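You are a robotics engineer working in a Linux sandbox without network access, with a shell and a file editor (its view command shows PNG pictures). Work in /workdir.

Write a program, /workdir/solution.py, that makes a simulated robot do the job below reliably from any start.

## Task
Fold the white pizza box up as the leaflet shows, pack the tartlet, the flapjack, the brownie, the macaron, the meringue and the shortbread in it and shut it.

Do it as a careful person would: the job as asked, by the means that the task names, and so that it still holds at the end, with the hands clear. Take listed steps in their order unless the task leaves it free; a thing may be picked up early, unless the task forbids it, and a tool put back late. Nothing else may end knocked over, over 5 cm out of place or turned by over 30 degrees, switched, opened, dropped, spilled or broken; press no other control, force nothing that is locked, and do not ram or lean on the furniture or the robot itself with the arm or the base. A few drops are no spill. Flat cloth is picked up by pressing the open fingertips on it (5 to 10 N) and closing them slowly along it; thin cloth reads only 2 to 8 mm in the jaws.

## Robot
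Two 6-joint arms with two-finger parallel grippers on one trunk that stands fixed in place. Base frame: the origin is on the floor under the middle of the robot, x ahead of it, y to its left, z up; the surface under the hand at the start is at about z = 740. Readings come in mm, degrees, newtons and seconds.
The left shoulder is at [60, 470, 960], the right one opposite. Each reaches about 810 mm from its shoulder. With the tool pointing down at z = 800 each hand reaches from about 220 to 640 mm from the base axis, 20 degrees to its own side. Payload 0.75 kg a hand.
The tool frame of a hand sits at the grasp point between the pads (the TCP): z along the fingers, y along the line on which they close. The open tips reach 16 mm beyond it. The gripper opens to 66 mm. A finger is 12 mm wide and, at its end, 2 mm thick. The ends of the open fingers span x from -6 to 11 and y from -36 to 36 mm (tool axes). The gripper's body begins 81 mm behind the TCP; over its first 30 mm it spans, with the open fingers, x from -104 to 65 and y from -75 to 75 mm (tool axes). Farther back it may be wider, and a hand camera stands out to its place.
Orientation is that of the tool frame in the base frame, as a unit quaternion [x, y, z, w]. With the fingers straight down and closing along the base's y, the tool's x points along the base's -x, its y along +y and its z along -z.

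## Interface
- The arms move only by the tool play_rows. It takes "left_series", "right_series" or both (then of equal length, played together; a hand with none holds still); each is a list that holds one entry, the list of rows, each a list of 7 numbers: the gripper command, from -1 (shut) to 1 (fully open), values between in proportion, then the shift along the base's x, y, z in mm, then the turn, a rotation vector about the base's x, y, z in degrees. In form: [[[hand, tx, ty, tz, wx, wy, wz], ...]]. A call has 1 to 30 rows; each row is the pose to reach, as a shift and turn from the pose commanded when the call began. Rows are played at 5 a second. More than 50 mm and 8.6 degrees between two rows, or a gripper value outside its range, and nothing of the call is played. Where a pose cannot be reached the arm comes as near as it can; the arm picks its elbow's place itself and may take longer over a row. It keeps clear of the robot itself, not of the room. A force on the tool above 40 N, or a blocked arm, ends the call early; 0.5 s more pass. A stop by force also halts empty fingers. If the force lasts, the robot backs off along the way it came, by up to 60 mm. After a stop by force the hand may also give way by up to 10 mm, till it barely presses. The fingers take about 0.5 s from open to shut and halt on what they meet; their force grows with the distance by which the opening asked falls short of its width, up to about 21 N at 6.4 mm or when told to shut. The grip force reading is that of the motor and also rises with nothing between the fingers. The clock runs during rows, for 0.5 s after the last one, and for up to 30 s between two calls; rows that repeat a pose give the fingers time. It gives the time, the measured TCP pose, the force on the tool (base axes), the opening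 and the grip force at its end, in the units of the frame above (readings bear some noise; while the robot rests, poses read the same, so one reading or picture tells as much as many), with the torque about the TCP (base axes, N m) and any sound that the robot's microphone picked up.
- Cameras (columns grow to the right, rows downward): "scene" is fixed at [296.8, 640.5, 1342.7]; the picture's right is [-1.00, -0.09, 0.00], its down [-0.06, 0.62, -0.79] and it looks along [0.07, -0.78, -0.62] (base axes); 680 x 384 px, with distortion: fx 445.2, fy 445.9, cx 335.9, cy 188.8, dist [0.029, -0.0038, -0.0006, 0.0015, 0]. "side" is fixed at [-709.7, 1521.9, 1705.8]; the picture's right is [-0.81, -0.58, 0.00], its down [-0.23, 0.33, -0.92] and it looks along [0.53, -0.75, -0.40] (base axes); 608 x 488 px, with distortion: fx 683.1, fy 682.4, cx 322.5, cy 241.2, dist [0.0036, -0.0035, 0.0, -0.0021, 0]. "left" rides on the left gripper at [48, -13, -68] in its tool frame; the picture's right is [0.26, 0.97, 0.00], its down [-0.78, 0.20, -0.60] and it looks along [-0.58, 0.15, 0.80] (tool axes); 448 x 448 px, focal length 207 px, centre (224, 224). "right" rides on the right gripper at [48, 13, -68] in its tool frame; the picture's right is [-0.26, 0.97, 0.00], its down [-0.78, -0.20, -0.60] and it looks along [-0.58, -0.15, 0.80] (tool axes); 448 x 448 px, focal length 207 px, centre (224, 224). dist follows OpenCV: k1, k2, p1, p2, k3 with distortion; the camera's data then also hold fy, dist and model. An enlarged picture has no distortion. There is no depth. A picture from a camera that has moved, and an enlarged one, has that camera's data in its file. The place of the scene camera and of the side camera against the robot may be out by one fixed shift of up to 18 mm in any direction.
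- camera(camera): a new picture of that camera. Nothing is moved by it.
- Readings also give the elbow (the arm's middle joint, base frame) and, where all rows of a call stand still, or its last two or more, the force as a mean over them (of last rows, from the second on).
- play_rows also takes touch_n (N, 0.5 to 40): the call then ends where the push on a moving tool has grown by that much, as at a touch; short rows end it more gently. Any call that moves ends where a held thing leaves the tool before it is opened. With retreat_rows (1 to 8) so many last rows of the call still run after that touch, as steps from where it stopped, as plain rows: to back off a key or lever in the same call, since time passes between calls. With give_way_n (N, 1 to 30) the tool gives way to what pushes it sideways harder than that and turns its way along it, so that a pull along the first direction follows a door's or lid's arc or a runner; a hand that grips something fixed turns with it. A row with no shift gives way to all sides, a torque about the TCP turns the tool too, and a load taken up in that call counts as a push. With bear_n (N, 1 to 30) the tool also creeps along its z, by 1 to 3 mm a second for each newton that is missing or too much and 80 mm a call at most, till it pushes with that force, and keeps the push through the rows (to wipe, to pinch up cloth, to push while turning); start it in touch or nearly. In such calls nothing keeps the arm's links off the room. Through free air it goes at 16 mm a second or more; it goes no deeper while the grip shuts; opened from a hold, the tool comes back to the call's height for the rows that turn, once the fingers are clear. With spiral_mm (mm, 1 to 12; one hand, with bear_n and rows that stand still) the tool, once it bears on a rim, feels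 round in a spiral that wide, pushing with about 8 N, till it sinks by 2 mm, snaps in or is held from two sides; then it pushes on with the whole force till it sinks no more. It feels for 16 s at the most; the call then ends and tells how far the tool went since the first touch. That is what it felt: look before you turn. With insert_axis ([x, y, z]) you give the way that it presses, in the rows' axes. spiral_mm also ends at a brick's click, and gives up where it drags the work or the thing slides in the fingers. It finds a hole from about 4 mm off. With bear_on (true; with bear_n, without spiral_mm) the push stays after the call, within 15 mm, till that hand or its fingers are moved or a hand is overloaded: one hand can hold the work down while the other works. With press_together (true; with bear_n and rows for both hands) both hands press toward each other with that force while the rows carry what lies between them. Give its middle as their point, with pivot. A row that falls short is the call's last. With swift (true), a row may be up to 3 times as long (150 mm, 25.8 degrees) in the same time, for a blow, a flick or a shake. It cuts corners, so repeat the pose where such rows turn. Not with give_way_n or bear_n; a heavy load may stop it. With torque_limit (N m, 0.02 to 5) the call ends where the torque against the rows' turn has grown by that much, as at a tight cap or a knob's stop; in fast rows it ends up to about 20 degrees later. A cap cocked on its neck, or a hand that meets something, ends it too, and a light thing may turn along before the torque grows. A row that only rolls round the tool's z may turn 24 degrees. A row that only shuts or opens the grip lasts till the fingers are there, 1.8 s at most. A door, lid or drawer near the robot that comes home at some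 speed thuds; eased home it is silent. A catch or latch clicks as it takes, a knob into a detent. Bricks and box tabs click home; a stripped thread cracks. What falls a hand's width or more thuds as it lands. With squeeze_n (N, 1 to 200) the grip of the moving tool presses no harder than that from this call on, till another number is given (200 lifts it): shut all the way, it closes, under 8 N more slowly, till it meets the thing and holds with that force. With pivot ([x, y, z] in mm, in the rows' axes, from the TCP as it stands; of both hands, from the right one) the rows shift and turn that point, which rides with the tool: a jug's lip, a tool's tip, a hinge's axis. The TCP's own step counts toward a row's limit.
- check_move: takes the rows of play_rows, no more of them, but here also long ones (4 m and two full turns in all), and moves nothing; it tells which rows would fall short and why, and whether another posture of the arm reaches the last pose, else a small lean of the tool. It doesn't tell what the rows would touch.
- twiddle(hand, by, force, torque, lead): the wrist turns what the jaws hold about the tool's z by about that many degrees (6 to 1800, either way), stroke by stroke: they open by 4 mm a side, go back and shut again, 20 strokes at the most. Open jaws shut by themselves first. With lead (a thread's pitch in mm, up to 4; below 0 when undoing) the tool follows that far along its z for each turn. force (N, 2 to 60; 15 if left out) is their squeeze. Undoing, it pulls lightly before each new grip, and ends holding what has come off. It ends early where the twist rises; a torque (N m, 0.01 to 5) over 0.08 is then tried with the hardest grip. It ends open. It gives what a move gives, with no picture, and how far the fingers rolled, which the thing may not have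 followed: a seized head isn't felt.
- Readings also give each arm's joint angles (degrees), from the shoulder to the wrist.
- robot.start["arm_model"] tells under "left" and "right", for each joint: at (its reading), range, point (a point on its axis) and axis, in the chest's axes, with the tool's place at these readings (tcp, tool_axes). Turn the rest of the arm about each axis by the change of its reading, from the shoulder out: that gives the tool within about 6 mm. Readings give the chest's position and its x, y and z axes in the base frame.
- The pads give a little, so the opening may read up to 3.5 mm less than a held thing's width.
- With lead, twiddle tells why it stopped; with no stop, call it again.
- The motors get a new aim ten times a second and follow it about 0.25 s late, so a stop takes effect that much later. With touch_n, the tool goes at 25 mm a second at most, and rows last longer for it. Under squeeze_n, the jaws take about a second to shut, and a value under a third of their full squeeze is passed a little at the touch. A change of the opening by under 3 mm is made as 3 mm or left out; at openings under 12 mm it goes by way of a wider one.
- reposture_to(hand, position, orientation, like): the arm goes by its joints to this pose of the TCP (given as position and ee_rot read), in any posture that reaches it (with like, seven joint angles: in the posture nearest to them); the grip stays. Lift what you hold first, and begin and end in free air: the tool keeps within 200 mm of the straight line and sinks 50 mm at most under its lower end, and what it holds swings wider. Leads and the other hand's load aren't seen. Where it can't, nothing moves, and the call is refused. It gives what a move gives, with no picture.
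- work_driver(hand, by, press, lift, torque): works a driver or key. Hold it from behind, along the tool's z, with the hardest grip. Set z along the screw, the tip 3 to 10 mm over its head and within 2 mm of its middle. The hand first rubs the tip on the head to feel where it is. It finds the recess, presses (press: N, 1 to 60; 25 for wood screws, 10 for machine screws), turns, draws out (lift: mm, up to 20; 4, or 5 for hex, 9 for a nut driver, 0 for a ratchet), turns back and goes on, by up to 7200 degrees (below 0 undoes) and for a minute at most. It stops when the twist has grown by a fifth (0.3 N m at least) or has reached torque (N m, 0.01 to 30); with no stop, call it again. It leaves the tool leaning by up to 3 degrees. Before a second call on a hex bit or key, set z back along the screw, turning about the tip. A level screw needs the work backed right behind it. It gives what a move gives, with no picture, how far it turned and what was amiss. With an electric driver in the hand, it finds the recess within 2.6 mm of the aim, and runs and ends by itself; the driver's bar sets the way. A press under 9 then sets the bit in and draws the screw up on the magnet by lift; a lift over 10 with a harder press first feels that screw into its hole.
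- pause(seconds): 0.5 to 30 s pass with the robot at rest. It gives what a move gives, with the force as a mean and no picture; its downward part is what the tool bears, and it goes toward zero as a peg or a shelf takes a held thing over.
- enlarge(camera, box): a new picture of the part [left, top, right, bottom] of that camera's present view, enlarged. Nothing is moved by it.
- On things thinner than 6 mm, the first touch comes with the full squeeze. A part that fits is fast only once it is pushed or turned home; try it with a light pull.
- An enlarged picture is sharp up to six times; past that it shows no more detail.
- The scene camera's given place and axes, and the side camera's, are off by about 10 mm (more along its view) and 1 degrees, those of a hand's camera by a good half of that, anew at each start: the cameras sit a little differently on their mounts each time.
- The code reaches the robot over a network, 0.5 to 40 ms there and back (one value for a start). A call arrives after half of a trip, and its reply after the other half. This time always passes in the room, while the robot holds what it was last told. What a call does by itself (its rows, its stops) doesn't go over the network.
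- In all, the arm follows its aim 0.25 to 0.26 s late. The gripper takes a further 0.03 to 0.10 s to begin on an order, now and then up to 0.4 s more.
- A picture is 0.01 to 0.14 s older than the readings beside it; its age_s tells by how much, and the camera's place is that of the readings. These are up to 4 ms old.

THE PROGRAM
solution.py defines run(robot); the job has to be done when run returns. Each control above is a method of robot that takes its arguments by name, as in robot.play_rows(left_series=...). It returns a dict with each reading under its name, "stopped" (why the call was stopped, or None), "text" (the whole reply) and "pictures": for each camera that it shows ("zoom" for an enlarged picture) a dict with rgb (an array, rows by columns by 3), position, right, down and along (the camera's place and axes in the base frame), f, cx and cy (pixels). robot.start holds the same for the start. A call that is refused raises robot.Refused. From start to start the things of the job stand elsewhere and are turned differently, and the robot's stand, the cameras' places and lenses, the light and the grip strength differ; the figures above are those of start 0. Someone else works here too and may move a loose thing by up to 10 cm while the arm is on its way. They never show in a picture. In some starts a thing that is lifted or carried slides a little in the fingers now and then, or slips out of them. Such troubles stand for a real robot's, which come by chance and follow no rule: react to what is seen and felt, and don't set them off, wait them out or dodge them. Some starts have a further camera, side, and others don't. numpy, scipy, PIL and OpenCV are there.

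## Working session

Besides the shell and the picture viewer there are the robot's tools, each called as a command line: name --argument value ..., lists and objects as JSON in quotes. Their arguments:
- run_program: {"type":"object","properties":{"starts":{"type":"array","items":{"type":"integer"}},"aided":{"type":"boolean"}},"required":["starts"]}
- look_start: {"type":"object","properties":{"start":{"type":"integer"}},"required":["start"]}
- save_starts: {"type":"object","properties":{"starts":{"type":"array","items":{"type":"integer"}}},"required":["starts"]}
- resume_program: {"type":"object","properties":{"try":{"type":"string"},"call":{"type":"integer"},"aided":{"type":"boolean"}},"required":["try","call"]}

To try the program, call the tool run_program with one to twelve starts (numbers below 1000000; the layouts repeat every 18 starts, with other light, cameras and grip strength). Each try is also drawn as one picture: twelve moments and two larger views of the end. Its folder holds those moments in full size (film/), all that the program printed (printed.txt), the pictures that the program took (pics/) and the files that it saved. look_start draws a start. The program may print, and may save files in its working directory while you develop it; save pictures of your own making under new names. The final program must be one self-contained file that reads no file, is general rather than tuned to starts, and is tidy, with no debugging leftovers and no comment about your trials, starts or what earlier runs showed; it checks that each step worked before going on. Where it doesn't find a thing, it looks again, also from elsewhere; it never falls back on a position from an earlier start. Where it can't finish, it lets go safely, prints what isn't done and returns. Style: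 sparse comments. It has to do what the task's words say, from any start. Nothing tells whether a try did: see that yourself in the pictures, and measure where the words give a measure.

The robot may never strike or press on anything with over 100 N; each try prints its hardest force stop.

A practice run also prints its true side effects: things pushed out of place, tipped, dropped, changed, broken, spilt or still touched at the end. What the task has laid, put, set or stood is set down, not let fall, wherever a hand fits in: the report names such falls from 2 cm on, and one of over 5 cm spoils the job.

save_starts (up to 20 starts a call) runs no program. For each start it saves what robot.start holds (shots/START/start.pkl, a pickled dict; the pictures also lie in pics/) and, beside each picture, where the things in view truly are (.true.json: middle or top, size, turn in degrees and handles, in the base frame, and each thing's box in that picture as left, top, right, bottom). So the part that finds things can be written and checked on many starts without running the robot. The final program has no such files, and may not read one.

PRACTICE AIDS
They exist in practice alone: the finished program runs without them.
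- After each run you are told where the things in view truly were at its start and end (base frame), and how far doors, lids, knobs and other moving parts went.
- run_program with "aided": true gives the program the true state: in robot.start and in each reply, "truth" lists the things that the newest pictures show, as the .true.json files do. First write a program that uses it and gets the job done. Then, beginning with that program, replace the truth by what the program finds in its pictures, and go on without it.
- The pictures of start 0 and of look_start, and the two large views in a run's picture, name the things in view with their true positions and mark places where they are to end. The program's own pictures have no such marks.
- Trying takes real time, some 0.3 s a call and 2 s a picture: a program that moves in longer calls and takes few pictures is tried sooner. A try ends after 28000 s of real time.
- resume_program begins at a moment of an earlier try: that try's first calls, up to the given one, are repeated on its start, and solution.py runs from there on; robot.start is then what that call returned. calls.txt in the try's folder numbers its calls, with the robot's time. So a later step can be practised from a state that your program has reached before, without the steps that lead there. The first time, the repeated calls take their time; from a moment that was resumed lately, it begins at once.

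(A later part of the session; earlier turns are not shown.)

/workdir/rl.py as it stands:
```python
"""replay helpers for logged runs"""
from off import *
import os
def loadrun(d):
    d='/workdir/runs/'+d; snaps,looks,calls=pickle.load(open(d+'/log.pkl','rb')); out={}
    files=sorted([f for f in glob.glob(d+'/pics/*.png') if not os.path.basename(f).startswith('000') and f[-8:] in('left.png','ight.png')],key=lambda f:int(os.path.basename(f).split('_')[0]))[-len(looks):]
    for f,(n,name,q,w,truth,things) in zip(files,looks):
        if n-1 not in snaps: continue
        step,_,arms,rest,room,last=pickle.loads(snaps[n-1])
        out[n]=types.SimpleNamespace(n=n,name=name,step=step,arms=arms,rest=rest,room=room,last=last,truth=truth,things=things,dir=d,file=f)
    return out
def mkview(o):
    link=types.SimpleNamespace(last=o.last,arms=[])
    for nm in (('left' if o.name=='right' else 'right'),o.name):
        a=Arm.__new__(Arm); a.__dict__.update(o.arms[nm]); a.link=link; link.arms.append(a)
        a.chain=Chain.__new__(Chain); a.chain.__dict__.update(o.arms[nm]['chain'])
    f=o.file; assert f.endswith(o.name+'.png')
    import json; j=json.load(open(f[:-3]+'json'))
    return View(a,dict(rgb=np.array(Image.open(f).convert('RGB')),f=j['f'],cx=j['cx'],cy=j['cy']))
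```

```bash
cd /workdir && cat p/f_room.py p/h_fold.py && cat x_wipe.py
```

```text
# ---------------------------------------------------------------- the room on the table

HAND = np.array([(x, side * y, z) for x, y, z in
                 [(-8, 36, 0), (8, 36, 0), (-11, 46, -27), (11, 46, -27), (-12, 57, -54), (15, 57, -54), (0, 78, -66), (0, 78, -94),
                  (0, 78, -130), (45, 35, -68), (77, 30, -84), (77, 20, -130), (-107, 35, -106), (-107, 20, -155),
                  (-70, 70, -110), (35, 35, -230), (-35, 35, -230)] for side in (1, -1)])
KEEP_OUT = 184, 842    # the robot keeps its hands in front of or above this corner of its beam


def carried(T, points):
    """The points in each of many frames."""
    return points @ np.swapaxes(T[..., :3, :3], -1, -2) + T[..., None, :3, 3]


class Room:
    """What limits the hands and the box. Clearances are in mm, for arrays of points or poses."""

    def __init__(self, pose):
        blank, self.misread = apply(on_table(pose), EDGE_POINT), {'left': 0, 'right': 0}
        self.edge, self.end = blank[:, 0].min(), blank[:, 1].min() - 110    # the table's near edge and right end
        self.foot, self.slant, self.span = pose[0] + 150, 0, 150    # the leaflet: x at y = 0, dx / dy, its left end
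        self.tray, self.tray_size = shift(y=1000), 0

    def survey(self, views, pose):
        """Finds the leaflet's foot and the table's near edge, as straight steps in the views laid on the table."""
        corner, size, scale = np.array([BEAM, -720]), (200, 300), 3
        cells = corner + (np.indices(size).transpose(1, 2, 0) + .5) * scale
        blank = panel_at((cells - pose[:2]) @ rot(Z * pose[2])[:2, :2]) >= 0
        free = cv2.erode(np.uint8(~blank), np.ones((5, 5), np.uint8))
        rises, changes, counts = np.zeros((3, *size), np.float32)
        for view in views:
            rgb, seen = view.from_above(corner, size, scale, TABLE)
            step = 2 * np.gradient(np.log(np.float32(rgb) + 10), axis=0)
            seen = cv2.erode(np.uint8(seen), np.ones((3, 3), np.uint8)) * free
            rises += np.clip(step.min(2), -.3, .3) * seen
            changes += np.clip(abs(step).max(2), 0, .2) * seen
            counts += seen
        (x, y), best = cells.transpose(2, 0, 1), [10, .06]
        reach = apply(on_table(pose), EDGE_POINT)[:, 0]
        self.foot, self.edge = reach.max(), min(reach.min(), BEAM)
        self.misread = {view.arm.name: np.minimum(view.arm.misread(frame(down(), (250, -150, 780))), 4) for view in views}
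        for slant in np.arange(-.2, .21, .01):
            path = np.stack(np.broadcast_arrays(np.arange(size[1]), (x + slant * (y - pose[1]) - BEAM) / scale - .5), -1)
            seen = sample(counts, path)
            rise, change = (sample(total, path) / (seen + .3) for total in (rises, changes))
            score = rise.sum(1) * (x[:, 0] > pose[0] + 120)
            k = score.argmax()
            if score[k] > best[0]:
                best[0], self.foot, self.slant = score[k], x[k, 0] - slant * pose[1] - 3, slant
                self.span = y[0, np.convolve(rise[k] > .15, np.ones(9), 'same') > 7].max(initial=-150) + 30
            score = change.sum(1) / ((seen > .5).sum(1) + 30) * (x[:, 0] < pose[0] - 90)
            if abs(slant) < .07 and score.max() > best[1]:
                best[1], self.edge = score.max(), min(x[score.argmax(), 0], pose[0] - 130)

    def set_tray(self, places):
        middle, size, yaw = cv2.minAreaRect(np.float32([p[:2] for p in places]))
        self.tray, self.tray_size = on_table((*middle, yaw)), np.array(size) / 2 + 47
        self.span = min([self.span] + [y - 60 for x, y, _ in places if x + 25 > self.foot + self.slant * y])

    def from_leaflet(self, points):
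        x, y, z = np.moveaxis(points, -1, 0)
        return np.maximum(self.foot + self.slant * y + .33 * (z - TABLE) - x, y - self.span)

    def from_beam(self, points):
        return (points[..., ::2] - KEEP_OUT).max(-1)

    def from_tray(self, points):
        x, y, z = np.moveaxis(apply(inv(self.tray), points), -1, 0)
        length, width = np.broadcast_to(self.tray_size, 2)
        return np.max([abs(x) - length, abs(y) - width, 3 * (z - 26)], 0)

    def margin(self, arm, T, plain=False):
        hand = carried(T, HAND)
        from_shoulder = np.linalg.norm((hand - arm.shoulder)[..., :2], axis=-1) - 110
        from_beam = self.from_beam(hand + self.misread[arm.name])
        return np.minimum(arm.slack(T, plain), np.min([self.from_leaflet(hand), from_beam, from_shoulder], (0, -1)))

    def work_margin(self, arm, T):
        """The margin, with the fingers also off the tray, and over the table where they press."""
        tips = carried(T, HAND[:4])
        over_table = np.maximum(tips[..., 0] - self.edge + 10, 10 * (tips[..., 2] - TABLE - 10))
        return np.minimum(self.margin(arm, T), np.minimum(over_table, self.from_tray(tips) - 5).min(-1))

    def box_margin(self, boxes, angles):
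        index = np.flatnonzero(~EDGE_CREASE | (EDGE_PANEL == 0))[::14]
        points = carried(boxes, apply(shift(z=-TABLE), edge_points(stacked(angles, (0, 0, 0)), index)))
        beam = np.maximum(self.from_beam(points) + 9, 3 * (BEAM_HEIGHTS[0] - points[..., 2]))
        free = np.min([self.from_leaflet(points), self.from_tray(points), beam, points[..., 1] - self.end], (0, -1))
        return np.minimum(free, boxes[..., 0, 3] - self.edge - 35)

    def vantage(self, arm, target, distance, lean=(0, 0), roll=0, aim=18, floor=TABLE + 70):
        """The free pose nearest to the wish from which the camera sees the target, aim degrees off the tool's axis.
        The lean is toward the shoulder and across."""
        bearing, best = heading(target - arm.shoulder), np.inf
        for more, across, farther in np.ndindex(9, 5, 4):
            more, across = 8 * (more - 4), 12 * (across - 2)
            R = rot(Z * bearing) @ rot((lean[1] + across, -lean[0] - more, 0)) @ down(-roll)
            sight = (distance + 50 * farther) * np.array([-sin(aim), 0, cos(aim)])
            T = frame(R, target - R @ (arm.mount[:3, 3] + sight))
            short = max(0, 25 - self.margin(arm, T, True)) + max(0, floor - carried(T, HAND)[:, 2].min())
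            cost = 3 * short + np.hypot(more, across) + 9 * farther + 4 * max(0, lean[0] + more - 36)
            if cost < best:
                best, pose = cost, T
        return shift(*ray(bearing) * min(0, arm.slack(pose) - 15)) @ pose


# ---------------------------------------------------------------- side walls, wings and the lid's flap

# place along the crease, which way round the hand is, its lean and its greatest tilt
GRIPS = {'near wall': (0, 1, 0, 48), 'far wall': (-20, -1, 0, 48), 'near wing': (0, 1, 0, 48),
         'far wing': (0, -1, -15, 48), 'flap': (0, -1, 0, 38)}
# the angle to be reached and the least that will do, the first overbend and the greatest
BENDS = {'wall': (88, 83, 158, 164), 'wing': (96, 92, 168, 180), 'flap': (77.5, 74.5, 128, 150)}
SET = .585    # the part of a bend that the card keeps
ROLL = 38     # the tilt of the hand that a crease needs


def on_flap(angle, radius):
    """The point of a flap's outer face, across its crease and up."""
    return radius * ray(angle) + CARD / 2 * (ray(angle - 90) + (0, 1))


class Flap:
    """Folds a panel up with one hand: one fingertip holds the card down behind the crease, the other works the panel.
    A stance is that fingertip's x (outward from the crease), the hand's tilt and opening, and its push down and inward."""

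    def __init__(self, bench, name):
        self.bench, self.hand, self.name = bench, bench.right, name
        along, self.flip, self.lean, self.roll = GRIPS[name]
        _, point, way, outline = PANELS[name]
        self.frame = frame(rot(Z * way), (*point, 0)) @ shift(y=along)
        self.length = ((np.array(outline) - point) @ ray(way)).max()
        self.level = self.skew = self.extra = 0
        self.felt_at = None
        self.anchor = -12 if self.length > 44 else -15
        self.lookout = self.pose(-85 - 13 * self.flip, 0, 65, 150)
        self.needs = [(self.hand, T) for T in (self.pose(self.anchor, -4, 65), self.pose(self.anchor, ROLL, 45),
                                               self.pose(-40, ROLL, 25), self.lookout)]

    def pose(self, x, tilt, opening, z=CARD):
        lean = self.lean * np.clip((tilt - 13) / 15, 0, 1)
        z += self.level + 2.2 * max(0, sin(tilt)) + 5.1 * abs(sin(lean)) * cos(tilt)
        R = rot(-Y * (tilt + self.skew)) @ rot(X * lean) @ down(-90 * self.flip)
        return self.frame @ tip_pose((x, 0, z), R, -self.flip * opening / 2)

    def on_outer_tip(self, x, opening):
        return self.pose(x, -np.degrees(CARD / opening) - 2, opening, CARD + .035 * opening)

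    def tip(self, side):
        return apply(inv(self.frame), self.hand.tip(side * self.flip))

    def play(self, stances, shut=False, **options):
        path = []
        for stance in np.array(stances, float):
            n = int(max(1, *np.ceil(abs(stance - self.stance)[:3] / (8, 6, 8))))
            path += list(np.linspace(self.stance, stance, n + 1)[1:])
            self.stance = stance
        self.hand.play([self.pose(*s[:3]) for s in path], [0 if shut else s[2] for s in path],
                       [self.frame[:3, :3] @ (-s[4], 0, -s[3]) for s in path], finger=-self.flip, **options)

    def press(self, stances, force, inward=0, **options):
        self.play([(*s, force + self.extra, inward) for s in stances], **options)
        self.extra = np.clip(self.extra + .6 * (force - self.hand.arm.force[2]), -6, 14)

    def feel(self):
        """Finds the table's height and slope for this hand by touching it with each fingertip."""
        opening = min(65.5, self.length - self.anchor + 6)
        flat = -np.degrees(CARD / opening)
        self.level, self.skew, self.extra = 0, 0, 3
        self.hand.land(self.pose(self.anchor, flat - 2, opening, 8), opening)
        self.hand.go(self.on_outer_tip(self.anchor, opening), push=-10 * Z, finger=self.flip)
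        self.outer_z, self.stance = self.tip(1)[2], np.array([self.anchor, flat - 2, opening, 0, 0])
        self.play([(self.anchor, flat + 2, opening, 12, 0)])
        self.inner_z = self.tip(-1)[2]
        self.level, self.felt_at = self.inner_z - CARD, self.bench.pose
        self.skew = np.degrees((self.outer_z - self.level) / opening)

    def bite(self):
        """Takes the panel by its cut edge and rolls the hand up."""
        hand, flat, x = self.hand, self.bench.angles[self.name] < 6, self.anchor
        if self.felt_at is None or np.linalg.norm(self.felt_at - self.bench.pose) > 45:
            self.feel()
            hand.arm.rise(6, squeeze_n=200)
        span = self.length - x
        wide, tilt = min(65.5, span + 6), -np.degrees(CARD / span)
        start = self.on_outer_tip(x + span + 5 - wide, wide)
        hand.go(shift(z=6) @ start, wide, step=18, hold=1)
        hand.arm.settle(1, 1.5)
        hand.play([start] * 2 + [self.on_outer_tip(x - d, span) for d in (1, 3, 4)], [wide] * 2 + [span] * 3,
                  np.array([(0, 0, -7)] * 2 + [(-3, 0, -7)] * 3) @ self.frame[:3, :3].T, finger=self.flip)
        x, force, inward = self.tip(-1)[0], 21 if flat else 17, 7 if flat else 5
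        self.stance = np.array([x, tilt - 2, span, 8, 2])
        tilt += -.15 if flat else 1.5
        for _ in range(3):
            self.press([(x, tilt, span)], force - 3, 2)
            outer, inner = self.tip(1)[2] - self.outer_z, self.tip(-1)[2] - self.inner_z
            if not flat or inner < .3 and outer < .25 and abs(hand.arm.force[2] - force + 3) < 5:
                break
            tilt -= np.degrees((outer - inner) / span) + .1 * np.sign(outer - inner) * (max(outer, inner) > .25)
        self.press([(x, tilt, span)] * 4, force - 3, inward / 2, shut=True, squeeze_n=12)
        rolls = ([-2, -1], [0, 1.5, 3], [5, 7, 9], [11, 13, 15], [17, 19, 21], [23, 25])
        roll = self.roll
        while roll > ROLL and self.bench.margin([(hand, self.pose(x, roll, 20))], self.bench.box) < 0:
            roll -= 2
        for tilts in rolls if flat else np.linspace(2, roll, 12).reshape(4, 3):
            width, x, tilt = hand.arm.width, self.tip(-1)[0], self.stance[1]
            if width < (span - 10 if flat else .8):
                break
            self.stance[[0, 2]] = x, width
            self.press([(x - (.6 if flat else 1) * (k + 1) / len(tilts), a,
                         max(width - 14 * (cos(tilt + 4) - cos(a + 4)), min(width, 2.6))) for k, a in enumerate(tilts)],
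                       *((force, inward) if width > 8 else (8, 0)), shut=True)
        else:
            self.bench.pause(2)
        self.let_go()

    def let_go(self):
        x, tilt, width = self.tip(-1)[0], self.stance[1], self.hand.arm.width
        rest, self.stance = self.anchor if width > 20 else -3, np.array([x, tilt, width, 10, 0])
        self.play([(x, tilt, width + 4, 6, 0), (x, tilt, width + 6, 5, 0), (x, .8 * tilt, max(width + 6, 52), 5, 0),
                   ((x + rest) / 2, tilt / 3, 64, 6, 0), (rest, 0, 64, 6, 0), (rest, 0, 64, 6, -2)], squeeze_n=200)
        self.hand.arm.rise(8)

    def overbend(self, top):
        """Bends the standing panel on toward the top angle and holds it there; gives the angle that it aimed at."""
        hand, rest = self.hand, self.bench.angles[self.name]
        x, stances = max(self.length * cos(rest) - 53, -self.length - 12), []
        for angle in np.linspace(rest, top, 12):
            reaches = [on_flap(angle, radius) - (x, 4) for radius in np.arange(self.length - 8, 12, -1)]
            reach = next((d for d in reaches if heading(d) < ROLL and np.linalg.norm(d) > 14), None)
            if reach is not None:
                stances.append((x, heading(reach), min(65, np.linalg.norm(reach))))
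                reached = angle
        hand.go(self.pose(x, 15, 65, self.length), 65)
        hand.land(self.pose(x, 15, 65, 8), tries=1)
        self.stance, self.extra = np.array([x, 15, 65, 0, 0]), 2
        self.press([(x, 15, 65)] * 2, 23)
        for k in range(0, len(stances), 4):
            self.press(stances[k:k + 4], 23)
        self.bench.pause(4)
        x = self.tip(-1)[0]
        self.press([(x, *s[1:]) for s in stances[:1:-1]] + [(x, 20, 65)], 12)
        hand.go(self.pose(x, 20, 65, 10), hold=1)
        hand.go(self.pose(x, 15, 65, self.length + 25), step=18)
        return reached

    def fold(self, wishes=()):
        bench, name, overbends = self.bench, self.name, 0
        target, least, top, greatest = BENDS[name.split()[-1]]
        for _ in range(20):
            if bench.angles[name] > least - 3 * (overbends > 2) and bench.doubts[name] < 3:
                return
            bench.ready(self.hand, self.lookout, self.needs, wishes)
            angle, reached = bench.angles[name], 0
            try:
                if angle < 45:
                    self.bite()
                    bench.expect(name, *((8, 8) if angle < 6 else (angle / 2 + 35, 20)))
                elif angle < least:
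                    reached, overbends = self.overbend(top), overbends + 1
                    bench.expect(name, max(angle, SET * reached - 4), 7)
                    for ear in NAMES:
                        if PANELS[ear][0] == name:
                            bench.expect(ear, min(bench.angles[ear], -5), 8)
            except Blocked:
                self.hand.back_off(66)
                bench.expect(name, max(angle, 45), 20)
            bench.pose_doubt = (10, 3)
            self.hand.go(self.lookout, 65)
            bench.sight(self.hand)
            if reached == top:
                top = min(top + np.clip((target - bench.angles[name]) / SET, 0, 7), greatest)
        raise Failed(f'the {name} would not stay folded')


# ---------------------------------------------------------------- the ears

class Ear:
    """Folds an ear in: one fingertip holds the card down while the other sweeps round the ear's crease.
    Points are taken from that crease, x outward across the box and y outward along it."""

    def __init__(self, bench, name):
        self.bench, self.hand, self.name = bench, bench.right, name
        self.signs = np.sign(PANELS[name][1])
        self.flip = 1
        if self.hand.roll(self.pose(np.array([-33, -27]), np.array([-22, 36]))) > 90:
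            self.flip = -1

    def pose(self, anchor, tip, z=0, lean=0):
        span = np.linalg.norm(tip - anchor)
        tilt = min(7, np.degrees(5 / span)) if lean else np.interp(span, (9, 30), (3, 7))
        R = (rot(Z * heading((tip - anchor) * self.signs)) @ rot(-Y * tilt) @ rot(-X * lean * self.signs.prod())
             @ down(-90 * self.flip))
        return tip_pose((*(anchor + (101.5, 103.2)) * self.signs, CARD + z + 5 * sin(lean)), R, -self.flip * span / 2)

    def path(self):
        """The next stroke: the anchor, the other fingertip's points, the hand's lean and the angle that it leaves."""
        rest = self.bench.angles[self.name]
        if rest < 58:
            anchor, first, last, leaves = (np.array([-36, 5]), np.interp(rest, (-40, -8), (8, 25)), 84, 38) if rest < 20 else \
                (np.array([-33, -27]), np.interp(rest, (20, 40), (60, 72)), 130, 70)
            ways = ray(np.linspace(first, last, 13)).T
            spans = np.clip(np.hypot(ways @ anchor, 10) - ways @ anchor, 11, 65)
            return anchor, anchor + spans[:, None] * ways, 0, leaves
        points = [12 * ray(rest + 90) + 9 * ray(rest)]
        anchor = np.array([-28, max(-56, points[0][1] - np.sqrt(65 ** 2 - (points[0][0] + 28) ** 2))])
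        for angle in np.linspace(rest, 152, 14):
            point = np.interp(angle, (rest, 120), (14, 28)) * ray(angle + 90)
            points.append(point + ray(angle) * (CARD / 2 + 8 * abs(sin(angle - heading(point - anchor)))))
        return anchor, np.array(points), 10, max(84, rest + 3)

    @property
    def needs(self):
        anchor, points, lean, _ = self.path()
        return [(self.hand, self.pose(anchor, point, z, lean)) for point, z in
                ((points[0], 0), (points[4], 0), (points[8], 0), (points[-1], 0), (points[0], 70))]

    def stroke(self):
        anchor, points, lean, leaves = self.path()
        hand, poses = self.hand, [self.pose(anchor, point, 0, lean) for point in points]
        spans = np.linalg.norm(points - anchor, axis=1)
        hand.fly(poses[0], spans[0])
        hand.land(shift(z=8) @ poses[0], tries=1)
        hand.play(poses[:1] * 2 + poses + poses[-1:], np.r_[spans[0], spans[0], spans, spans[-1]], -20 * Z, finger=-self.flip)
        self.bench.pause(4)
        back = [*range(len(poses) - 2, 2, -1), 0 if lean else 2]
        hand.play([poses[k] for k in back], spans[back], -10 * Z, finger=-self.flip)
        hand.arm.rise(8)
        return leaves

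    def fold(self, wishes):
        bench = self.bench
        lookout = self.pose(np.array([-33, -27]), np.array([-22, 36]), 120)
        for _ in range(8):
            if bench.angles[self.name] > 81 and bench.doubts[self.name] < 4:
                return
            bench.ready(self.hand, lookout, self.needs, wishes)
            try:
                bench.expect(self.name, self.stroke(), 14)
            except Blocked:
                self.hand.back_off(60)
                bench.expect(self.name, 50, 25)
            self.hand.visit(lookout, 65)
            bench.sight(self.hand)
        raise Failed(f'the {self.name} would not stay folded')
import re
def main(b):
    look_round(b); F=Front(b); R=b.right.arm; robot=b.link.robot
    R.fly(frame(down(90),(380,-250,1000))); out=[]
    for tilt in (0,5):
      for x in range(238,268,3):
        T=tip_pose((x,-220,720),rot(-Y*tilt)@down(90)); C=T@inv(TIPS)
        t=robot.check_move(right_series=[[[1,*delta(R.command,shift(z=270)@C).tolist()],[1,*delta(R.command,C).tolist()]]])['text']
        k=re.search(r'row 2: ([^;]*); short by ([\d.]+) mm',t); out.append(round(float(k[2])) if k else 0)
    say('map',out,b.room.misread)
    F.x,F.finger=15,OUTER
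    needs=[(F.holder,PIN)]+[(F.hand,F.pose(y,z,t,60)) for y,z in((-112,1),(-88,30)) for t in (-6,27)]
    b.ready(F.hand,F.lookout,needs); say('margin',b.margin(needs,b.box))
    F.begin(15,OUTER,-110,8,27,60); res={}
    for rep in range(3):
      for tilt,H,fast in ((27,9,0),(27,16,0),(8,9,0),(8,16,0),(8,16,1),(40,12,0)):
        F.level=0; F.follow([(-112,8,tilt,60)],(0,0)); F.follow([(-110,1)]*2,(0,-7)); F.level+=F.tip[1]-1
        F.follow([(-105,1),(-96,1),(-96,1)],(4,-7)); F.follow([(-94,1)]*2,(H-1,-5)); y0=F.tip[0]; f0=F.hand.arm.force
        if y0>-93: say('under',y0); res.setdefault((tilt,H,fast),[]).append('U'); F.follow([(-112,8)],(0,0)); continue
        F.follow([(-99,5),(-98,12),(-97,19),(-96,22)] if fast else [(-99,3),(-99,6),(-98.5,10),(-98,14),(-97,18),(-96,22)],(H,0))
        t=F.tip; res.setdefault((tilt,H,fast),[]).append('%.0f/%.0f'%(t[0]-y0,t[1]))
        say(tilt,H,fast,'y0 %.1f'%y0,t,f0,F.hand.arm.force)
        F.follow([(-112,22),(-112,10)],(0,0))
    b.link('camera',camera='scene')
    print(res,tr('front','rim','inner'))
    F.hand.clear(); F.holder.arm.rise(10); F.holder.clear()
```

```bash
cd /workdir && cat p/j_lid.py p/y_run.py dbg.py; cat lg.py cl.py
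```

```text
# ---------------------------------------------------------------- the lid

HOLD = tip_pose((10, -30, CARD + 2), rot(Y * 8) @ rot(X * 24) @ down(-105))
FROM_FRONT = rot(Y * 10) @ rot(X * 40) @ down(90)
ON_WALL, BEFORE_WALL = tip_pose((0, -103, 53), FROM_FRONT), tip_pose((0, -150, 95), FROM_FRONT)
BEFORE_LID = tip_pose((0, -175, 165), FROM_FRONT)
OVER_WALL = tip_pose((0, -170, 150), rot(X * 15) @ down(90))


def on_lid(panel, y, z, **angles):
    return apply(panel_frames(angles)[panel], (0, y, z))


def behind(back, lid, off=4, y=None):
    """The pose in which shut fingers push on the lid's outside: the nearer to its crease, the more that is bent."""
    point = on_lid('lid', y or np.interp(lid, (14, 35, 62), (335, 290, 215)), -off, back=back, lid=lid)
    return tip_pose(np.maximum(point, (0, -np.inf, 6)), rot(-X * np.interp(back + lid, (50, 110, 150), (46, 20, 10))) @ down(-90))


class Lid:
    """The right hand works the back wall and the lid, while the left holds the box or tucks the flap in."""

    def __init__(self, bench):
        self.bench, self.hand, self.helper = bench, bench.right, bench.left
        self.raise_needs = [(self.helper, HOLD)] + [(self.hand, T) for T in (
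            self.by_flap(0), self.by_flap(56), behind(0, 0, y=400), behind(45, 10), behind(90, 30))]
        self.shut_needs = [(self.helper, T) for T in (ON_WALL, BEFORE_WALL, BEFORE_LID)] + [(self.hand, T) for T in (
            behind(35, 10, 60), behind(88, 14), behind(90, 62), behind(90, 90))]

    def by_flap(self, back, y=377):
        flap = self.bench.angles['flap'] or 77
        return tip_pose(on_lid('flap', y, CARD / 2, back=back, flap=flap), rot(X * min(back + flap - 90, 50)) @ down(180))

    def push(self, *stations):
        """Moves the pushing fingers through pairs of angles of the back wall and the lid."""
        path = []
        for station in np.array(stations, float):
            n = int(max(1, *np.ceil(abs(station - self.station) / (4.5, 2.5))))
            path += list(np.linspace(self.station, station, n + 1)[1:])
            self.station = station
        self.hand.play([behind(*station) for station in path + path[-1:]])

    def lift_by_flap(self):
        hand = self.hand
        hand.visit(self.by_flap(0, 440), 30)
        hand.land(self.by_flap(0))
        hand.arm.grip(0, 6, 10)
        if hand.arm.width > 1:
            hand.play([self.by_flap(back) for back in np.linspace(3, 56, 18)])
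            self.bench.pause(6)
            hand.play([self.by_flap(back) for back in np.linspace(54, 36, 5)])
        hand.arm.grip(60, 3)
        hand.arm.go(hand.arm.goal @ shift(z=-60), step=15)

    def push_upright(self):
        back = max(0, self.bench.angles['back'] - 10)
        self.hand.visit(behind(0, 0, y=400), 0)
        self.hand.go(behind(back, 0), step=15)
        self.station = np.array([back, 0])
        self.push((back + 5, 8), (90, 12), (90, 30))
        self.bench.pause(8)
        self.push((90, 14), (30, 8))
        self.hand.go(behind(30, 8, 70))

    def raise_up(self, wishes):
        bench = self.bench
        for _ in range(6):
            back = bench.angles['back']
            if back > 24:
                return
            lookout = self.by_flap(0, 440) if back < 4.5 else tip_pose((0, 330, 200), down(-90))
            bench.ready(self.hand, shift(z=60) @ lookout, self.raise_needs, wishes)
            try:
                self.helper.press(HOLD, 22)
                if back < 4.5:
                    self.lift_by_flap()
                    bench.expect('back', 11, 5)
                    bench.expect('lid', 1, 3)
                    self.hand.visit(tip_pose((0, 330, 200), down(-90)), 65)
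                    bench.glance(self.hand)
                if bench.angles['back'] > 4.5 and bench.seen_at is not None:
                    self.push_upright()
                    bench.expect('back', 38, 8)
                    bench.expect('lid', 11, 6)
                self.helper.arm.rise(10)
            except Blocked:
                self.hand.back_off(60)
                self.helper.back_off()
                bench.expect('back', 20, 12)
                bench.expect('lid', 5, 6)
            self.hand.park()
            self.helper.visit(OVER_WALL, 65)
            bench.sight(self.helper)
        raise Failed('the lid would not stay up')

    @property
    def angle(self):
        return self.bench.angles['back'] + self.bench.angles['lid'] - 90

    def lower(self):
        back, lid = self.bench.angles['back'] - 3, self.bench.angles['lid']
        self.helper.press(ON_WALL, 14)
        self.hand.visit(behind(back, lid, 60), 0)
        self.hand.go(behind(back, lid), step=12)
        self.station = np.array([back, lid])
        self.push((88, max(14, lid + 3)), (90, max(62, lid + 3)))
        self.helper.go(shift(y=-6, z=12) @ ON_WALL, hold=1)
        self.helper.go(BEFORE_WALL)
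        self.helper.go(BEFORE_LID, 65)
        self.bench.expect('lid', self.station[1] - 2.5, 5)

    def bring_to(self, angle):
        for _ in range(4):
            self.push(self.station + (0, np.clip(angle - self.bench.angles['lid'], -14, 14)))
            self.bench.expect('back', 90, 1)
            self.bench.expect('lid', angle, 5)
            self.bench.glance(self.helper, enough=.55)
            if abs(angle - self.angle) < 3:
                return
        raise Blocked('the lid does not follow')

    def on_flap(self, lid, flap):
        angles = {'back': self.bench.angles['back'], 'lid': lid + 90 - self.bench.angles['back'], 'flap': flap}
        radius = min(28, on_lid('lid', 357.4, 0, **angles)[2] - 63)
        return tip_pose(on_lid('flap', 357.4 + radius, 0, **angles) - (0, 3.9, 3.3), FROM_FRONT)

    def tuck(self):
        """Holds the flap upright and follows it down into the box."""
        lid, rest = self.angle, self.bench.angles['flap']
        self.helper.go(BEFORE_WALL, 0)
        self.helper.land(self.on_flap(lid, rest - 18), tries=1)
        self.helper.play([self.on_flap(lid, flap) for flap in np.linspace(rest - 14, 180 - lid, 9)], push=3 * Y)
        angles = np.linspace(lid, 81.5, int((81.5 - lid) / 4) + 2)
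        for angle in angles[1:]:
            self.push(self.station + (0, angles[1] - lid))
            self.helper.go(self.on_flap(angle, 181 - angle), push=3 * Y, step=6, hold=1)
        self.helper.go(shift(y=-15, z=3) @ self.helper.goal, step=8)
        self.helper.go(BEFORE_WALL)

    def press_home(self, seconds):
        for force in (4, 8, 12):
            self.hand.go(behind(90, 90, 2), push=-force * Z, step=4, hold=1)
        self.bench.pause(seconds)
        self.hand.go(behind(90, 78, 8), step=3)
        self.hand.go(behind(90, 90, 110))

    def shut(self):
        bench = self.bench
        home = {'back': 90, 'lid': 89, 'flap': 91}
        sprung = {'back': 50, 'lid': 42, 'flap': bench.angles['flap']}
        for attempt in range(5):
            bench.ready(self.helper, OVER_WALL, self.shut_needs)
            try:
                if self.angle > 78:
                    self.hand.visit(behind(90, self.angle, 12), 0)
                else:
                    self.lower()
                    self.bring_to(71)
                    self.tuck()
                self.press_home(12 if attempt == 0 else 30)
                likely, otherwise = home, sprung
            except Blocked:
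                self.helper.back_off()
                self.hand.back_off()
                likely, otherwise = sprung, home
            for name, angle in likely.items():
                bench.expect(name, angle, 3 if name == 'flap' else 7)
            self.hand.park()
            self.helper.visit(OVER_WALL, 65)
            bench.sight(self.helper, otherwise)
            if self.angle > 86:
                return
        raise Failed('the lid would not stay shut')


# ---------------------------------------------------------------- the job

EARS = ['near front ear', 'far front ear', 'far back ear', 'near back ear']


def needs_of(parts):
    return [need for part in parts for need in part.needs]


def look_round(bench):
    bench.calibrate()
    bench.find_pastries(list(PASTRIES))
    bench.room.set_tray(bench.pastries.values())


def fold_flaps(bench, names, wishes):
    """The one that is best in reach first."""
    flaps = [Flap(bench, name) for name in names]
    while flaps:
        flap = max(flaps, key=lambda flap: min(bench.margin(flap.needs, bench.box), PLENTY))
        flaps.remove(flap)
        flap.fold(needs_of(flaps) or wishes)


def raise_sides(bench):
    fold_flaps(bench, ['near wall', 'far wall'], needs_of(Ear(bench, name) for name in EARS))


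def fold_ears(bench):
    for k, name in enumerate(EARS):
        Ear(bench, name).fold(needs_of(Ear(bench, later) for later in EARS[k:]))


def fold_front(bench):
    Front(bench).fold()


def fold_lid(bench):
    fold_flaps(bench, ['near wing', 'far wing', 'flap'], Lid(bench).raise_needs)


def raise_lid(bench):
    Lid(bench).raise_up(pack_needs(bench, .5))


def pack(bench):
    for _ in range(3):
        bench.ready(bench.left, OVER_WALL, pack_needs(bench), pack_needs(bench, .3) + Lid(bench).shut_needs)
        for name in PASTRIES:
            Packer(bench, name).pack()
        bench.check_packed()
        if len(bench.packed) == len(PASTRIES):
            return
    raise Failed('a pastry is not in the box')


def shut(bench):
    Lid(bench).shut()


STEPS = [('find the box and the pastries', look_round), ('raise the side walls', raise_sides),
         ('fold the ears in', fold_ears), ('fold and latch the front wall', fold_front),
         ('crease the wings and the flap', fold_lid), ('raise the back wall and the lid', raise_lid),
         ('pack the pastries', pack), ('shut the lid', shut)]


def attempt(bench, step):
    for _ in range(3):
        try:
            return step(bench)
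        except (Blocked, bench.link.robot.Refused) as trouble:
            why = trouble
            bench.let_go()
    raise Failed(why)


def run(robot):
    bench = Bench(robot)
    for k, (_, step) in enumerate(STEPS):
        try:
            attempt(bench, step)
        except Failed as why:
            print(f'Stopped: {why}. Not done: ' + '; '.join(title for title, _ in STEPS[k:]))
            return bench.let_go()
    bench.left.park()
    bench.right.park()
    print('The box is folded, packed and shut.')


# ================================================================ development only
import pickle, time, traceback
np.set_printoptions(suppress=True, linewidth=200, precision=1)
TN = {'right side': 'near wall', 'left side': 'far wall', 'right front ear': 'near front ear', 'left front ear': 'far front ear',
      'right back ear': 'near back ear', 'left back ear': 'far back ear', 'front wall': 'front', 'wall top': 'rim', 'inner wall': 'inner',
      'back wall': 'back', 'lid': 'lid', 'right lid wing': 'near wing', 'left lid wing': 'far wing', 'lid flap': 'flap'}
def short(n): return ''.join(w[0] for w in n.split()) + n.split()[-1][1] if ' ' in n else n
class D: n = 0; snaps = {}; looks = []; bench = None; step = 0; truth = {}; box = None; things = {}; calls = []; tb = None
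def say(*a, loud=False):
    with open('log.txt', 'a') as f: print(f"#{D.n} {D.bench.link.last.get('time', 0):.0f}s", *a, file=f)
    if loud: print(f"#{D.n}", *a)
def safe(f):
    try: return f()
    except Exception as e: return 'DBG ' + repr(e)
def state():
    b = D.bench
    arms = {h.arm.name: {k: v for k, v in h.arm.__dict__.items() if k != 'link'} for h in (b.right, b.left)}
    for a in arms.values(): a['chain'] = a['chain'].__dict__
    rest = {k: v for k, v in b.__dict__.items() if k not in ('link', 'right', 'left', 'room')}
    return pickle.dumps((D.step, D.n, arms, rest, b.room and b.room.__dict__, {k: v for k, v in b.link.last.items() if k not in ('pictures', 'truth', 'arm_model')}))
def restore(robot, blob):
    D.step, D.n, arms, rest, room, last = pickle.loads(blob)
    b = Bench.__new__(Bench); b.link = Link(robot); b.link.last = last; b.__dict__.update(rest)
    b.room = None
    if room: b.room = Room.__new__(Room); b.room.__dict__.update(room)
    for n, st in arms.items():
        h = Hand.__new__(Hand); h.bench = b; h.arm = Arm.__new__(Arm); h.arm.__dict__.update(st); h.arm.link = b.link; b.link.arms.append(h.arm)
        h.arm.chain = Chain.__new__(Chain); h.arm.chain.__dict__.update(st['chain']); setattr(b, n, h)
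    return b
_call = Link.__call__
def call(self, control, **kw):
    D.n += 1; r = _call(self, control, **kw)
    for t in r.get('truth') or []:
        D.things[t['name']] = t
        if 'now' in t: D.truth[TN[t['name'][16:]]] = t['now']
    if 'right_position' in r: D.calls.append((D.n, control, {k: v for k, v in r.items() if k not in ('pictures', 'truth', 'text')}))
    if r.get('stopped'): say('STOP', r['stopped'][:90])
    if 'heard' in r['text']: say([l for l in r['text'].split('\n') if 'heard' in l])
    if control == 'pause': D.snaps[D.n] = state()
    return r
Link.__call__ = call
_lose = Arm.lose
def lose(self, why):
    if not self.link.last['stopped']: say('LOST', self.name, why, self.goal[:3, 3], self.pose[:3, 3], self.joints, self.planned)
    _lose(self, why)
Arm.lose = lose
_look = Arm.look
def look(self):
    v = _look(self); D.looks.append((D.n, self.name, v.joints, v.width, dict(D.truth), {k: t for k, t in D.things.items() if 'now' not in t})); return v
Arm.look = look
_glance = Bench.glance
_S = Sighting.__init__
def S(self, *a, **k): _S(self, *a, **k); D.sightings.append(self)
D.sightings = []
def glance(self, hand, *a, **k):
    p0, d0 = self.pose, dict(self.doubts); D.sightings = []; Sighting.__init__ = S; ok = _glance(self, hand, *a, **k); Sighting.__init__ = _S
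    def tell():
        s = max(D.sightings, key=lambda s: (s.angles is self.angles, s.score())); n = len(D.sightings)
        show = [n for n in self.doubts if d0[n] > 2 or abs(s.angles[n] - D.truth.get(n, s.angles[n])) > 3]
        return ' '.join(map(str, ['see' if ok else 'BLIND', hand.arm.name[0], *s.pose.round().astype(int), 'd%.0f' % np.linalg.norm(s.pose - p0), '%.2f/%d' % (s.agreement(), s.seen.sum()) + '*' * int(n > 1),
            *['%s %.0f(%.0f)' % (short(n), s.angles[n], D.truth.get(n, np.nan)) + '?' * int(s.doubt[n] > 2.5) for n in show]]))
    say(safe(tell)); D.sightings = []; return ok
Bench.glance = glance
_move = Bench.move_box
def move_box(self, grip, target):
    say('MOVE', self.pose.round(), '->', target, 'grip', grip[:3, 3]); _move(self, grip, target)
Bench.move_box = move_box
def trace(cls, name, after=lambda self, r, *a: ''):
    f = getattr(cls, name)
    def g(self, *a, **k):
        r = f(self, *a, **k); say(' ', name, getattr(self, 'name', ''), safe(lambda: after(self, r, *a))); return r
    setattr(cls, name, g)
trace(Flap, 'feel', lambda s, r: 'level %.1f skew %.1f' % (s.level, s.skew))
trace(Flap, 'overbend', lambda s, r, top: 'top %.0f %.0f' % (top, r))
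_letgo = Flap.let_go
def let_go(self): say('  bite', self.name, 'tilt %.0f w %.1f x %.1f extra %.0f' % (self.stance[1], self.hand.arm.width, self.tip(-1)[0], self.extra)); _letgo(self)
Flap.let_go = let_go
trace(Bench, 'calibrate', lambda s, r: (s.pose.round(), {k: round(float(v), 2) for k, v in s.room.__dict__.items() if 'tray' not in k}))
def tr(*names): return ' '.join('%s=%.0f' % (short(n), D.truth.get(n, np.nan)) for n in names)
def peek(): D.bench.link('camera', camera='scene') if D.bench.link.robot.start.get('truth') is not None or D.truth else 0
def food(name):
    t = [t for k, t in D.things.items() if name in k]
    return np.r_[t[0]['centre'], t[0]['yaw']] if t else np.full(4, np.nan)
def at(hand): return (hand.pose[:3, 3], 'w%.1f' % hand.arm.width, hand.arm.force)
trace(Front, 'lift'); trace(Front, 'roll_over', lambda s, r: (s.tip, s.push)); trace(Front, 'latch', lambda s, r: r)
trace(Lid, 'lift_by_flap'); trace(Lid, 'push_upright'); trace(Lid, 'lower'); trace(Lid, 'tuck', lambda s, r: s.helper.pose[:3, 3]); trace(Lid, 'press_home')
trace(Packer, 'take', lambda s, r: '%s %s w%.1f pick %s true %s' % (r, s.hand.arm.name[0], s.hand.arm.width, s.pick, food(s.name)))
trace(Packer, 'set_down', lambda s, r: 'put %s' % s.put); trace(Packer, 'recover'); trace(Packer, 'locate', lambda s, r: s.bench.pastries[s.name])
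trace(Bench, 'check_packed', lambda s, r: {k[:2]: (v.round().astype(int).tolist(), (food(k) - np.r_[s.pastries[k][:2], TABLE, 0]).round().tolist()) for k, v in s.packed.items()})
trace(Bench, 'find_pastries', lambda s, r, n: {k[:2]: (food(k)[:2] - v[:2]).round().tolist() for k, v in s.pastries.items()})
def run(robot):
    if RESUME and robot.start['time'] > 0:
        key = lambda r: np.r_[r['right_position'], r['left_position']]
        blob = min(RESUME, key=lambda b: abs(key(pickle.loads(b)[-1]) - key(robot.start)).sum() + abs(pickle.loads(b)[-1]['time'] - robot.start['time']))
        D.bench = restore(robot, blob)
    else:
        D.bench = Bench(robot)
    try:
        if 'main' in globals(): main(D.bench)
        else:
            for D.step in range(D.step, min(LAST, len(STEPS))):
                say('==', STEPS[D.step][0], time.strftime('%H:%M', time.gmtime())); D.bench.pause(.5); attempt(D.bench, STEPS[D.step][1])
            D.step += 1; D.bench.pause(.5)
            if LAST > 7: D.bench.left.park(); D.bench.right.park()
            say('end', {short(k): v for k, v in D.truth.items() if abs(v) > 1}, loud=True)
    except Exception:
        say('EXC', traceback.format_exc()[-1500:]); print(D.n, STEPS[min(D.step, 7)][0], traceback.format_exc()[-220:])
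    finally:
        pickle.dump((D.snaps, D.looks, D.calls), open('log.pkl', 'wb'))
"""python3 lg.py RUN from-regex [to-regex] [-s]: the log in short; -s keeps sightings (truth only)"""
import sys,re
a=[x for x in sys.argv[1:] if x[0]!='-']; L=open(f'/workdir/runs/{a[0]}/log.txt').read().split('\n')
i=next((k for k,l in enumerate(L) if re.search(a[1],l)),len(L)) if len(a)>1 else 0
j=next((k for k,l in enumerate(L) if k>i and re.search(a[2],l)),len(L)) if len(a)>2 else len(L)
n=0
for l in L[i:j]:
    if not l.startswith('#'): continue
    w=l.split()
    if len(w)>2 and w[2] in('see','BLIND') and '-a' not in sys.argv:
        n+=1
        if n>1 or '-s' not in sys.argv: continue
    else: n=0
    print(re.sub(' +',' ',l)[:150])
"""python3 cl.py RUN a b [l|r]: calls with tip pose in the box frame"""
from rl import *
d=sys.argv[1]; a,b=int(sys.argv[2]),int(sys.argv[3]); snaps,looks,calls=pickle.load(open(f'/workdir/runs/{d}/log.pkl','rb')); prev={}
for n,c,r in calls:
    if n>b: break
    if n<a-1: continue
    k=max([k for k in snaps if k<=n] or [min(snaps)]); step,_,arms,rest,room,last=pickle.loads(snaps[k]); out=[]
    for nm in ('left','right'):
        A=Arm.__new__(Arm); A.__dict__.update(arms[nm]); A.link=types.SimpleNamespace(last=r); A.chain=Chain.__new__(Chain); A.chain.__dict__.update(arms[nm]['chain'])
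        T=inv(on_table(rest['pose']))@A.pose; v=np.r_[T[:3,3],A.width]; F=A.force@rot(Z*rest['pose'][2])
        if (nm not in prev or abs(v-prev[nm]).max()>.4 or r['stopped']) and nm[0] in (sys.argv[4] if len(sys.argv)>4 else 'lr'):
            out.append('%s %.0f %.1f %.1f w%.1f F %.0f %.0f %.0f'%(nm[0],*v,*F))
        prev[nm]=v
    if n>=a and out: print(n,*out,'STOP' if r['stopped'] else '')
```

```bash
cd /workdir && ls runs | tail -20; for d in runs/090_start*; do echo $d; grep -h "map\|margin\|STOP\|MOVE" $d/log.txt | cut -c1-260; done
```

```text
086_start4
087_start0
087_start1
087_start13
087_start17
087_start4
087_start8
088_start0
088_start1
088_start13
088_start17
088_start4
088_start8
089_start0
090_start0
090_start10
090_start13
090_start16
090_start7
090_start8
runs/090_start0
#61 68s map [44, 30, 30, 30, 28, 26, 0, 0, 0, 0, 71, 62, 49, 36, 36, 36, 36, 36, 17, 0] {'right': array([-5.7, -5.8,  3.4]), 'left': array([-8.9,  4. ,  4. ])}
#61 68s MOVE [ 458. -230.  185.] -> [ 370.  -160.   185.4] grip [  0.  -10.    2.8]
#75 86s margin 27.31462381784752
runs/090_start10
#64 71s map [43, 29, 30, 30, 30, 26, 0, 0, 0, 0, 73, 64, 49, 36, 36, 36, 36, 36, 19, 0] {'right': array([2.3, 4. , 3.3]), 'left': array([4., 4., 4.])}
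#64 71s MOVE [ 256. -238.  172.] -> [ 260. -220.  172.] grip [-35.  -10.    2.8]
#78 88s margin -3.0686562926672423
runs/090_start13
#61 66s map [46, 30, 30, 30, 28, 26, 0, 0, 0, 0, 74, 63, 49, 36, 36, 36, 36, 36, 19, 0] {'right': array([ 0.6, -5.6,  2.4]), 'left': array([-8.7,  4. ,  4. ])}
#61 66s MOVE [ 363. -258.  169.] -> [ 270.  -210.   168.6] grip [-35.  -10.    2.8]
#75 83s margin 9.268131414875711
runs/090_start16
#61 66s map [42, 29, 29, 30, 30, 26, 0, 0, 0, 0, 73, 63, 49, 37, 37, 37, 37, 36, 17, 0] {'right': array([ 4. ,  4. , -0.7]), 'left': array([-0.6,  4. ,  4. ])}
#61 66s MOVE [ 373. -227.  182.] -> [ 300.  -210.   182.1] grip [  0.  -10.    2.8]
#75 83s margin 6.72995164157885
runs/090_start7
#61 66s map [42, 30, 30, 30, 30, 26, 0, 0, 0, 0, 74, 62, 49, 37, 37, 37, 37, 36, 17, 0] {'right': array([ 0.9, -1.4,  1.4]), 'left': array([-6.3,  4. ,  4. ])}
#61 66s MOVE [ 378. -207.  200.] -> [ 350.  -210.   200.1] grip [  0.  -10.    2.8]
#75 82s margin -13.969625974358337
#93 102s STOP stopped in row 3 (left hand): the force on the tool passed its limit at 40 N (the readings
runs/090_start8
#64 72s map [41, 28, 28, 28, 28, 24, 0, 0, 0, 0, 72, 62, 48, 35, 35, 35, 35, 34, 16, 0] {'right': array([  0.2, -11.1,   2. ]), 'left': array([-12.2,   4. ,   4. ])}
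#68 76s margin 44.47905562615722
```

```bash
cd /workdir && python3 cl.py 090_start7 80 100; sed -n 1,30p runs/090_start7/log.txt | cut -c1-220
```

```text
81 l 11 -188.4 86.7 w59.9 F 0 4 -2 
82 l 11 -193.7 17.7 w59.9 F 0 0 1 
83 l 13 -192.8 19.2 w59.9 F 1 -0 -2 
84 l 14 -190.0 23.5 w59.9 F -0 1 -1 
85 l 14 -193.8 21.6 w59.9 F 0 4 -1 
86 l 15 -196.5 13.7 w60.5 F -1 -13 15 
87 l 15 -184.0 13.7 w61.4 F 0 -18 16 
88 l 15 -178.8 14.0 w61.6 F -2 -14 6 
89 l 15 -175.7 37.0 w61.7 F -0 -10 -1 
90 l 16 -196.4 22.1 w59.9 F -1 1 1 
91 l 17 -196.9 19.2 w59.9 F 0 -1 1 
92 l 16 -197.7 13.8 w60.1 F -0 -9 13 
93 l 16 -195.9 13.3 w60.3 F 1 -3 2 r -15 46.6 7.3 w59.9 F 0 2 6 STOP
#56 59s   calibrate  DBG TypeError("float() argument must be a string or a real number, not 'dict'")
#60 64s   find_pastries  {'ta': [-3.0, -0.0], 'fl': [-4.0, 3.0], 'br': [-3.0, 1.0], 'ma': [-2.0, 2.0], 'me': [-4.0, 3.0], 'sh': [-3.0, 4.0]}
#61 66s map [42, 30, 30, 30, 30, 26, 0, 0, 0, 0, 74, 62, 49, 37, 37, 37, 37, 36, 17, 0] {'right': array([ 0.9, -1.4,  1.4]), 'left': array([-6.3,  4. ,  4. ])}
#61 66s MOVE [ 378. -207.  200.] -> [ 350.  -210.   200.1] grip [  0.  -10.    2.8]
#65 71s see r 377 -207 200 d0 0.92/102
#75 82s see l 349 -209 199 d2 0.91/184
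#75 82s margin -13.969625974358337
#89 98s 27 9 0 y0 -97.9 [-94.7  23.5] [-3.1 13.4  6.4] [-3.5  9.6 -1.1]
#93 102s STOP stopped in row 3 (left hand): the force on the tool passed its limit at 40 N (the readings
#93 102s EXC Traceback (most recent call last):
  File "solution.py", line 2241, in run
    if 'main' in globals(): main(D.bench)
                            ~~~~^^^^^^^^^
  File "solution.py", line 2269, in main
    F.follow([(-105,1),(-96,1),(-96,1)],(4,-7)); F.follow([(-94,1)]*2,(H-1,-5)); y0=F.tip[0]; f0=F.hand.arm.force
    ~~~~~~~~^^^^^^^^^^^^^^^^^^^^^^^^^^^^^^^^^^^
  File "solution.py", line 1581, in follow
    self.hand.play([self.pose(*s) for s in path], [s[3] for s in path], (.001, *self.push), finger=self.finger)
    ~~~~~~~~~~~~~~^^^^^^^^^^^^^^^^^^^^^^^^^^^^^^^^^^^^^^^^^^^^^^^^^^^^^^^^^^^^^^^^^^^^^^^^^^^^^^^^^^^^^^^^^^^^^
  File "solution.py", line 1005, in play
    return self.arm.play([box @ T for T in poses], openings, np.asarray(push) @ box[:3, :3].T, **options)
           ~~~~~~~~~~~~~^^^^^^^^^^^^^^^^^^^^^^^^^^^^^^^^^^^^^^^^^^^^^^^^^^^^^^^^^^^^^^^^^^^^^^^^^^^^^^^^^
  File "solution.py", line 418, in play
    self.send(rows, options)
    ~~~~~~~~~^^^^^^^^^^^^^^^
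  File "solution.py", line 435, in send
    self.lose(reply['stopped'] or 'out of reach')
    ~~~~~~~~~^^^^^^^^^^^^^^^^^^^^^^^^^^^^^^^^^^^^
  File "solution.py", line 2187, in lose
    _lose(self, why)
```

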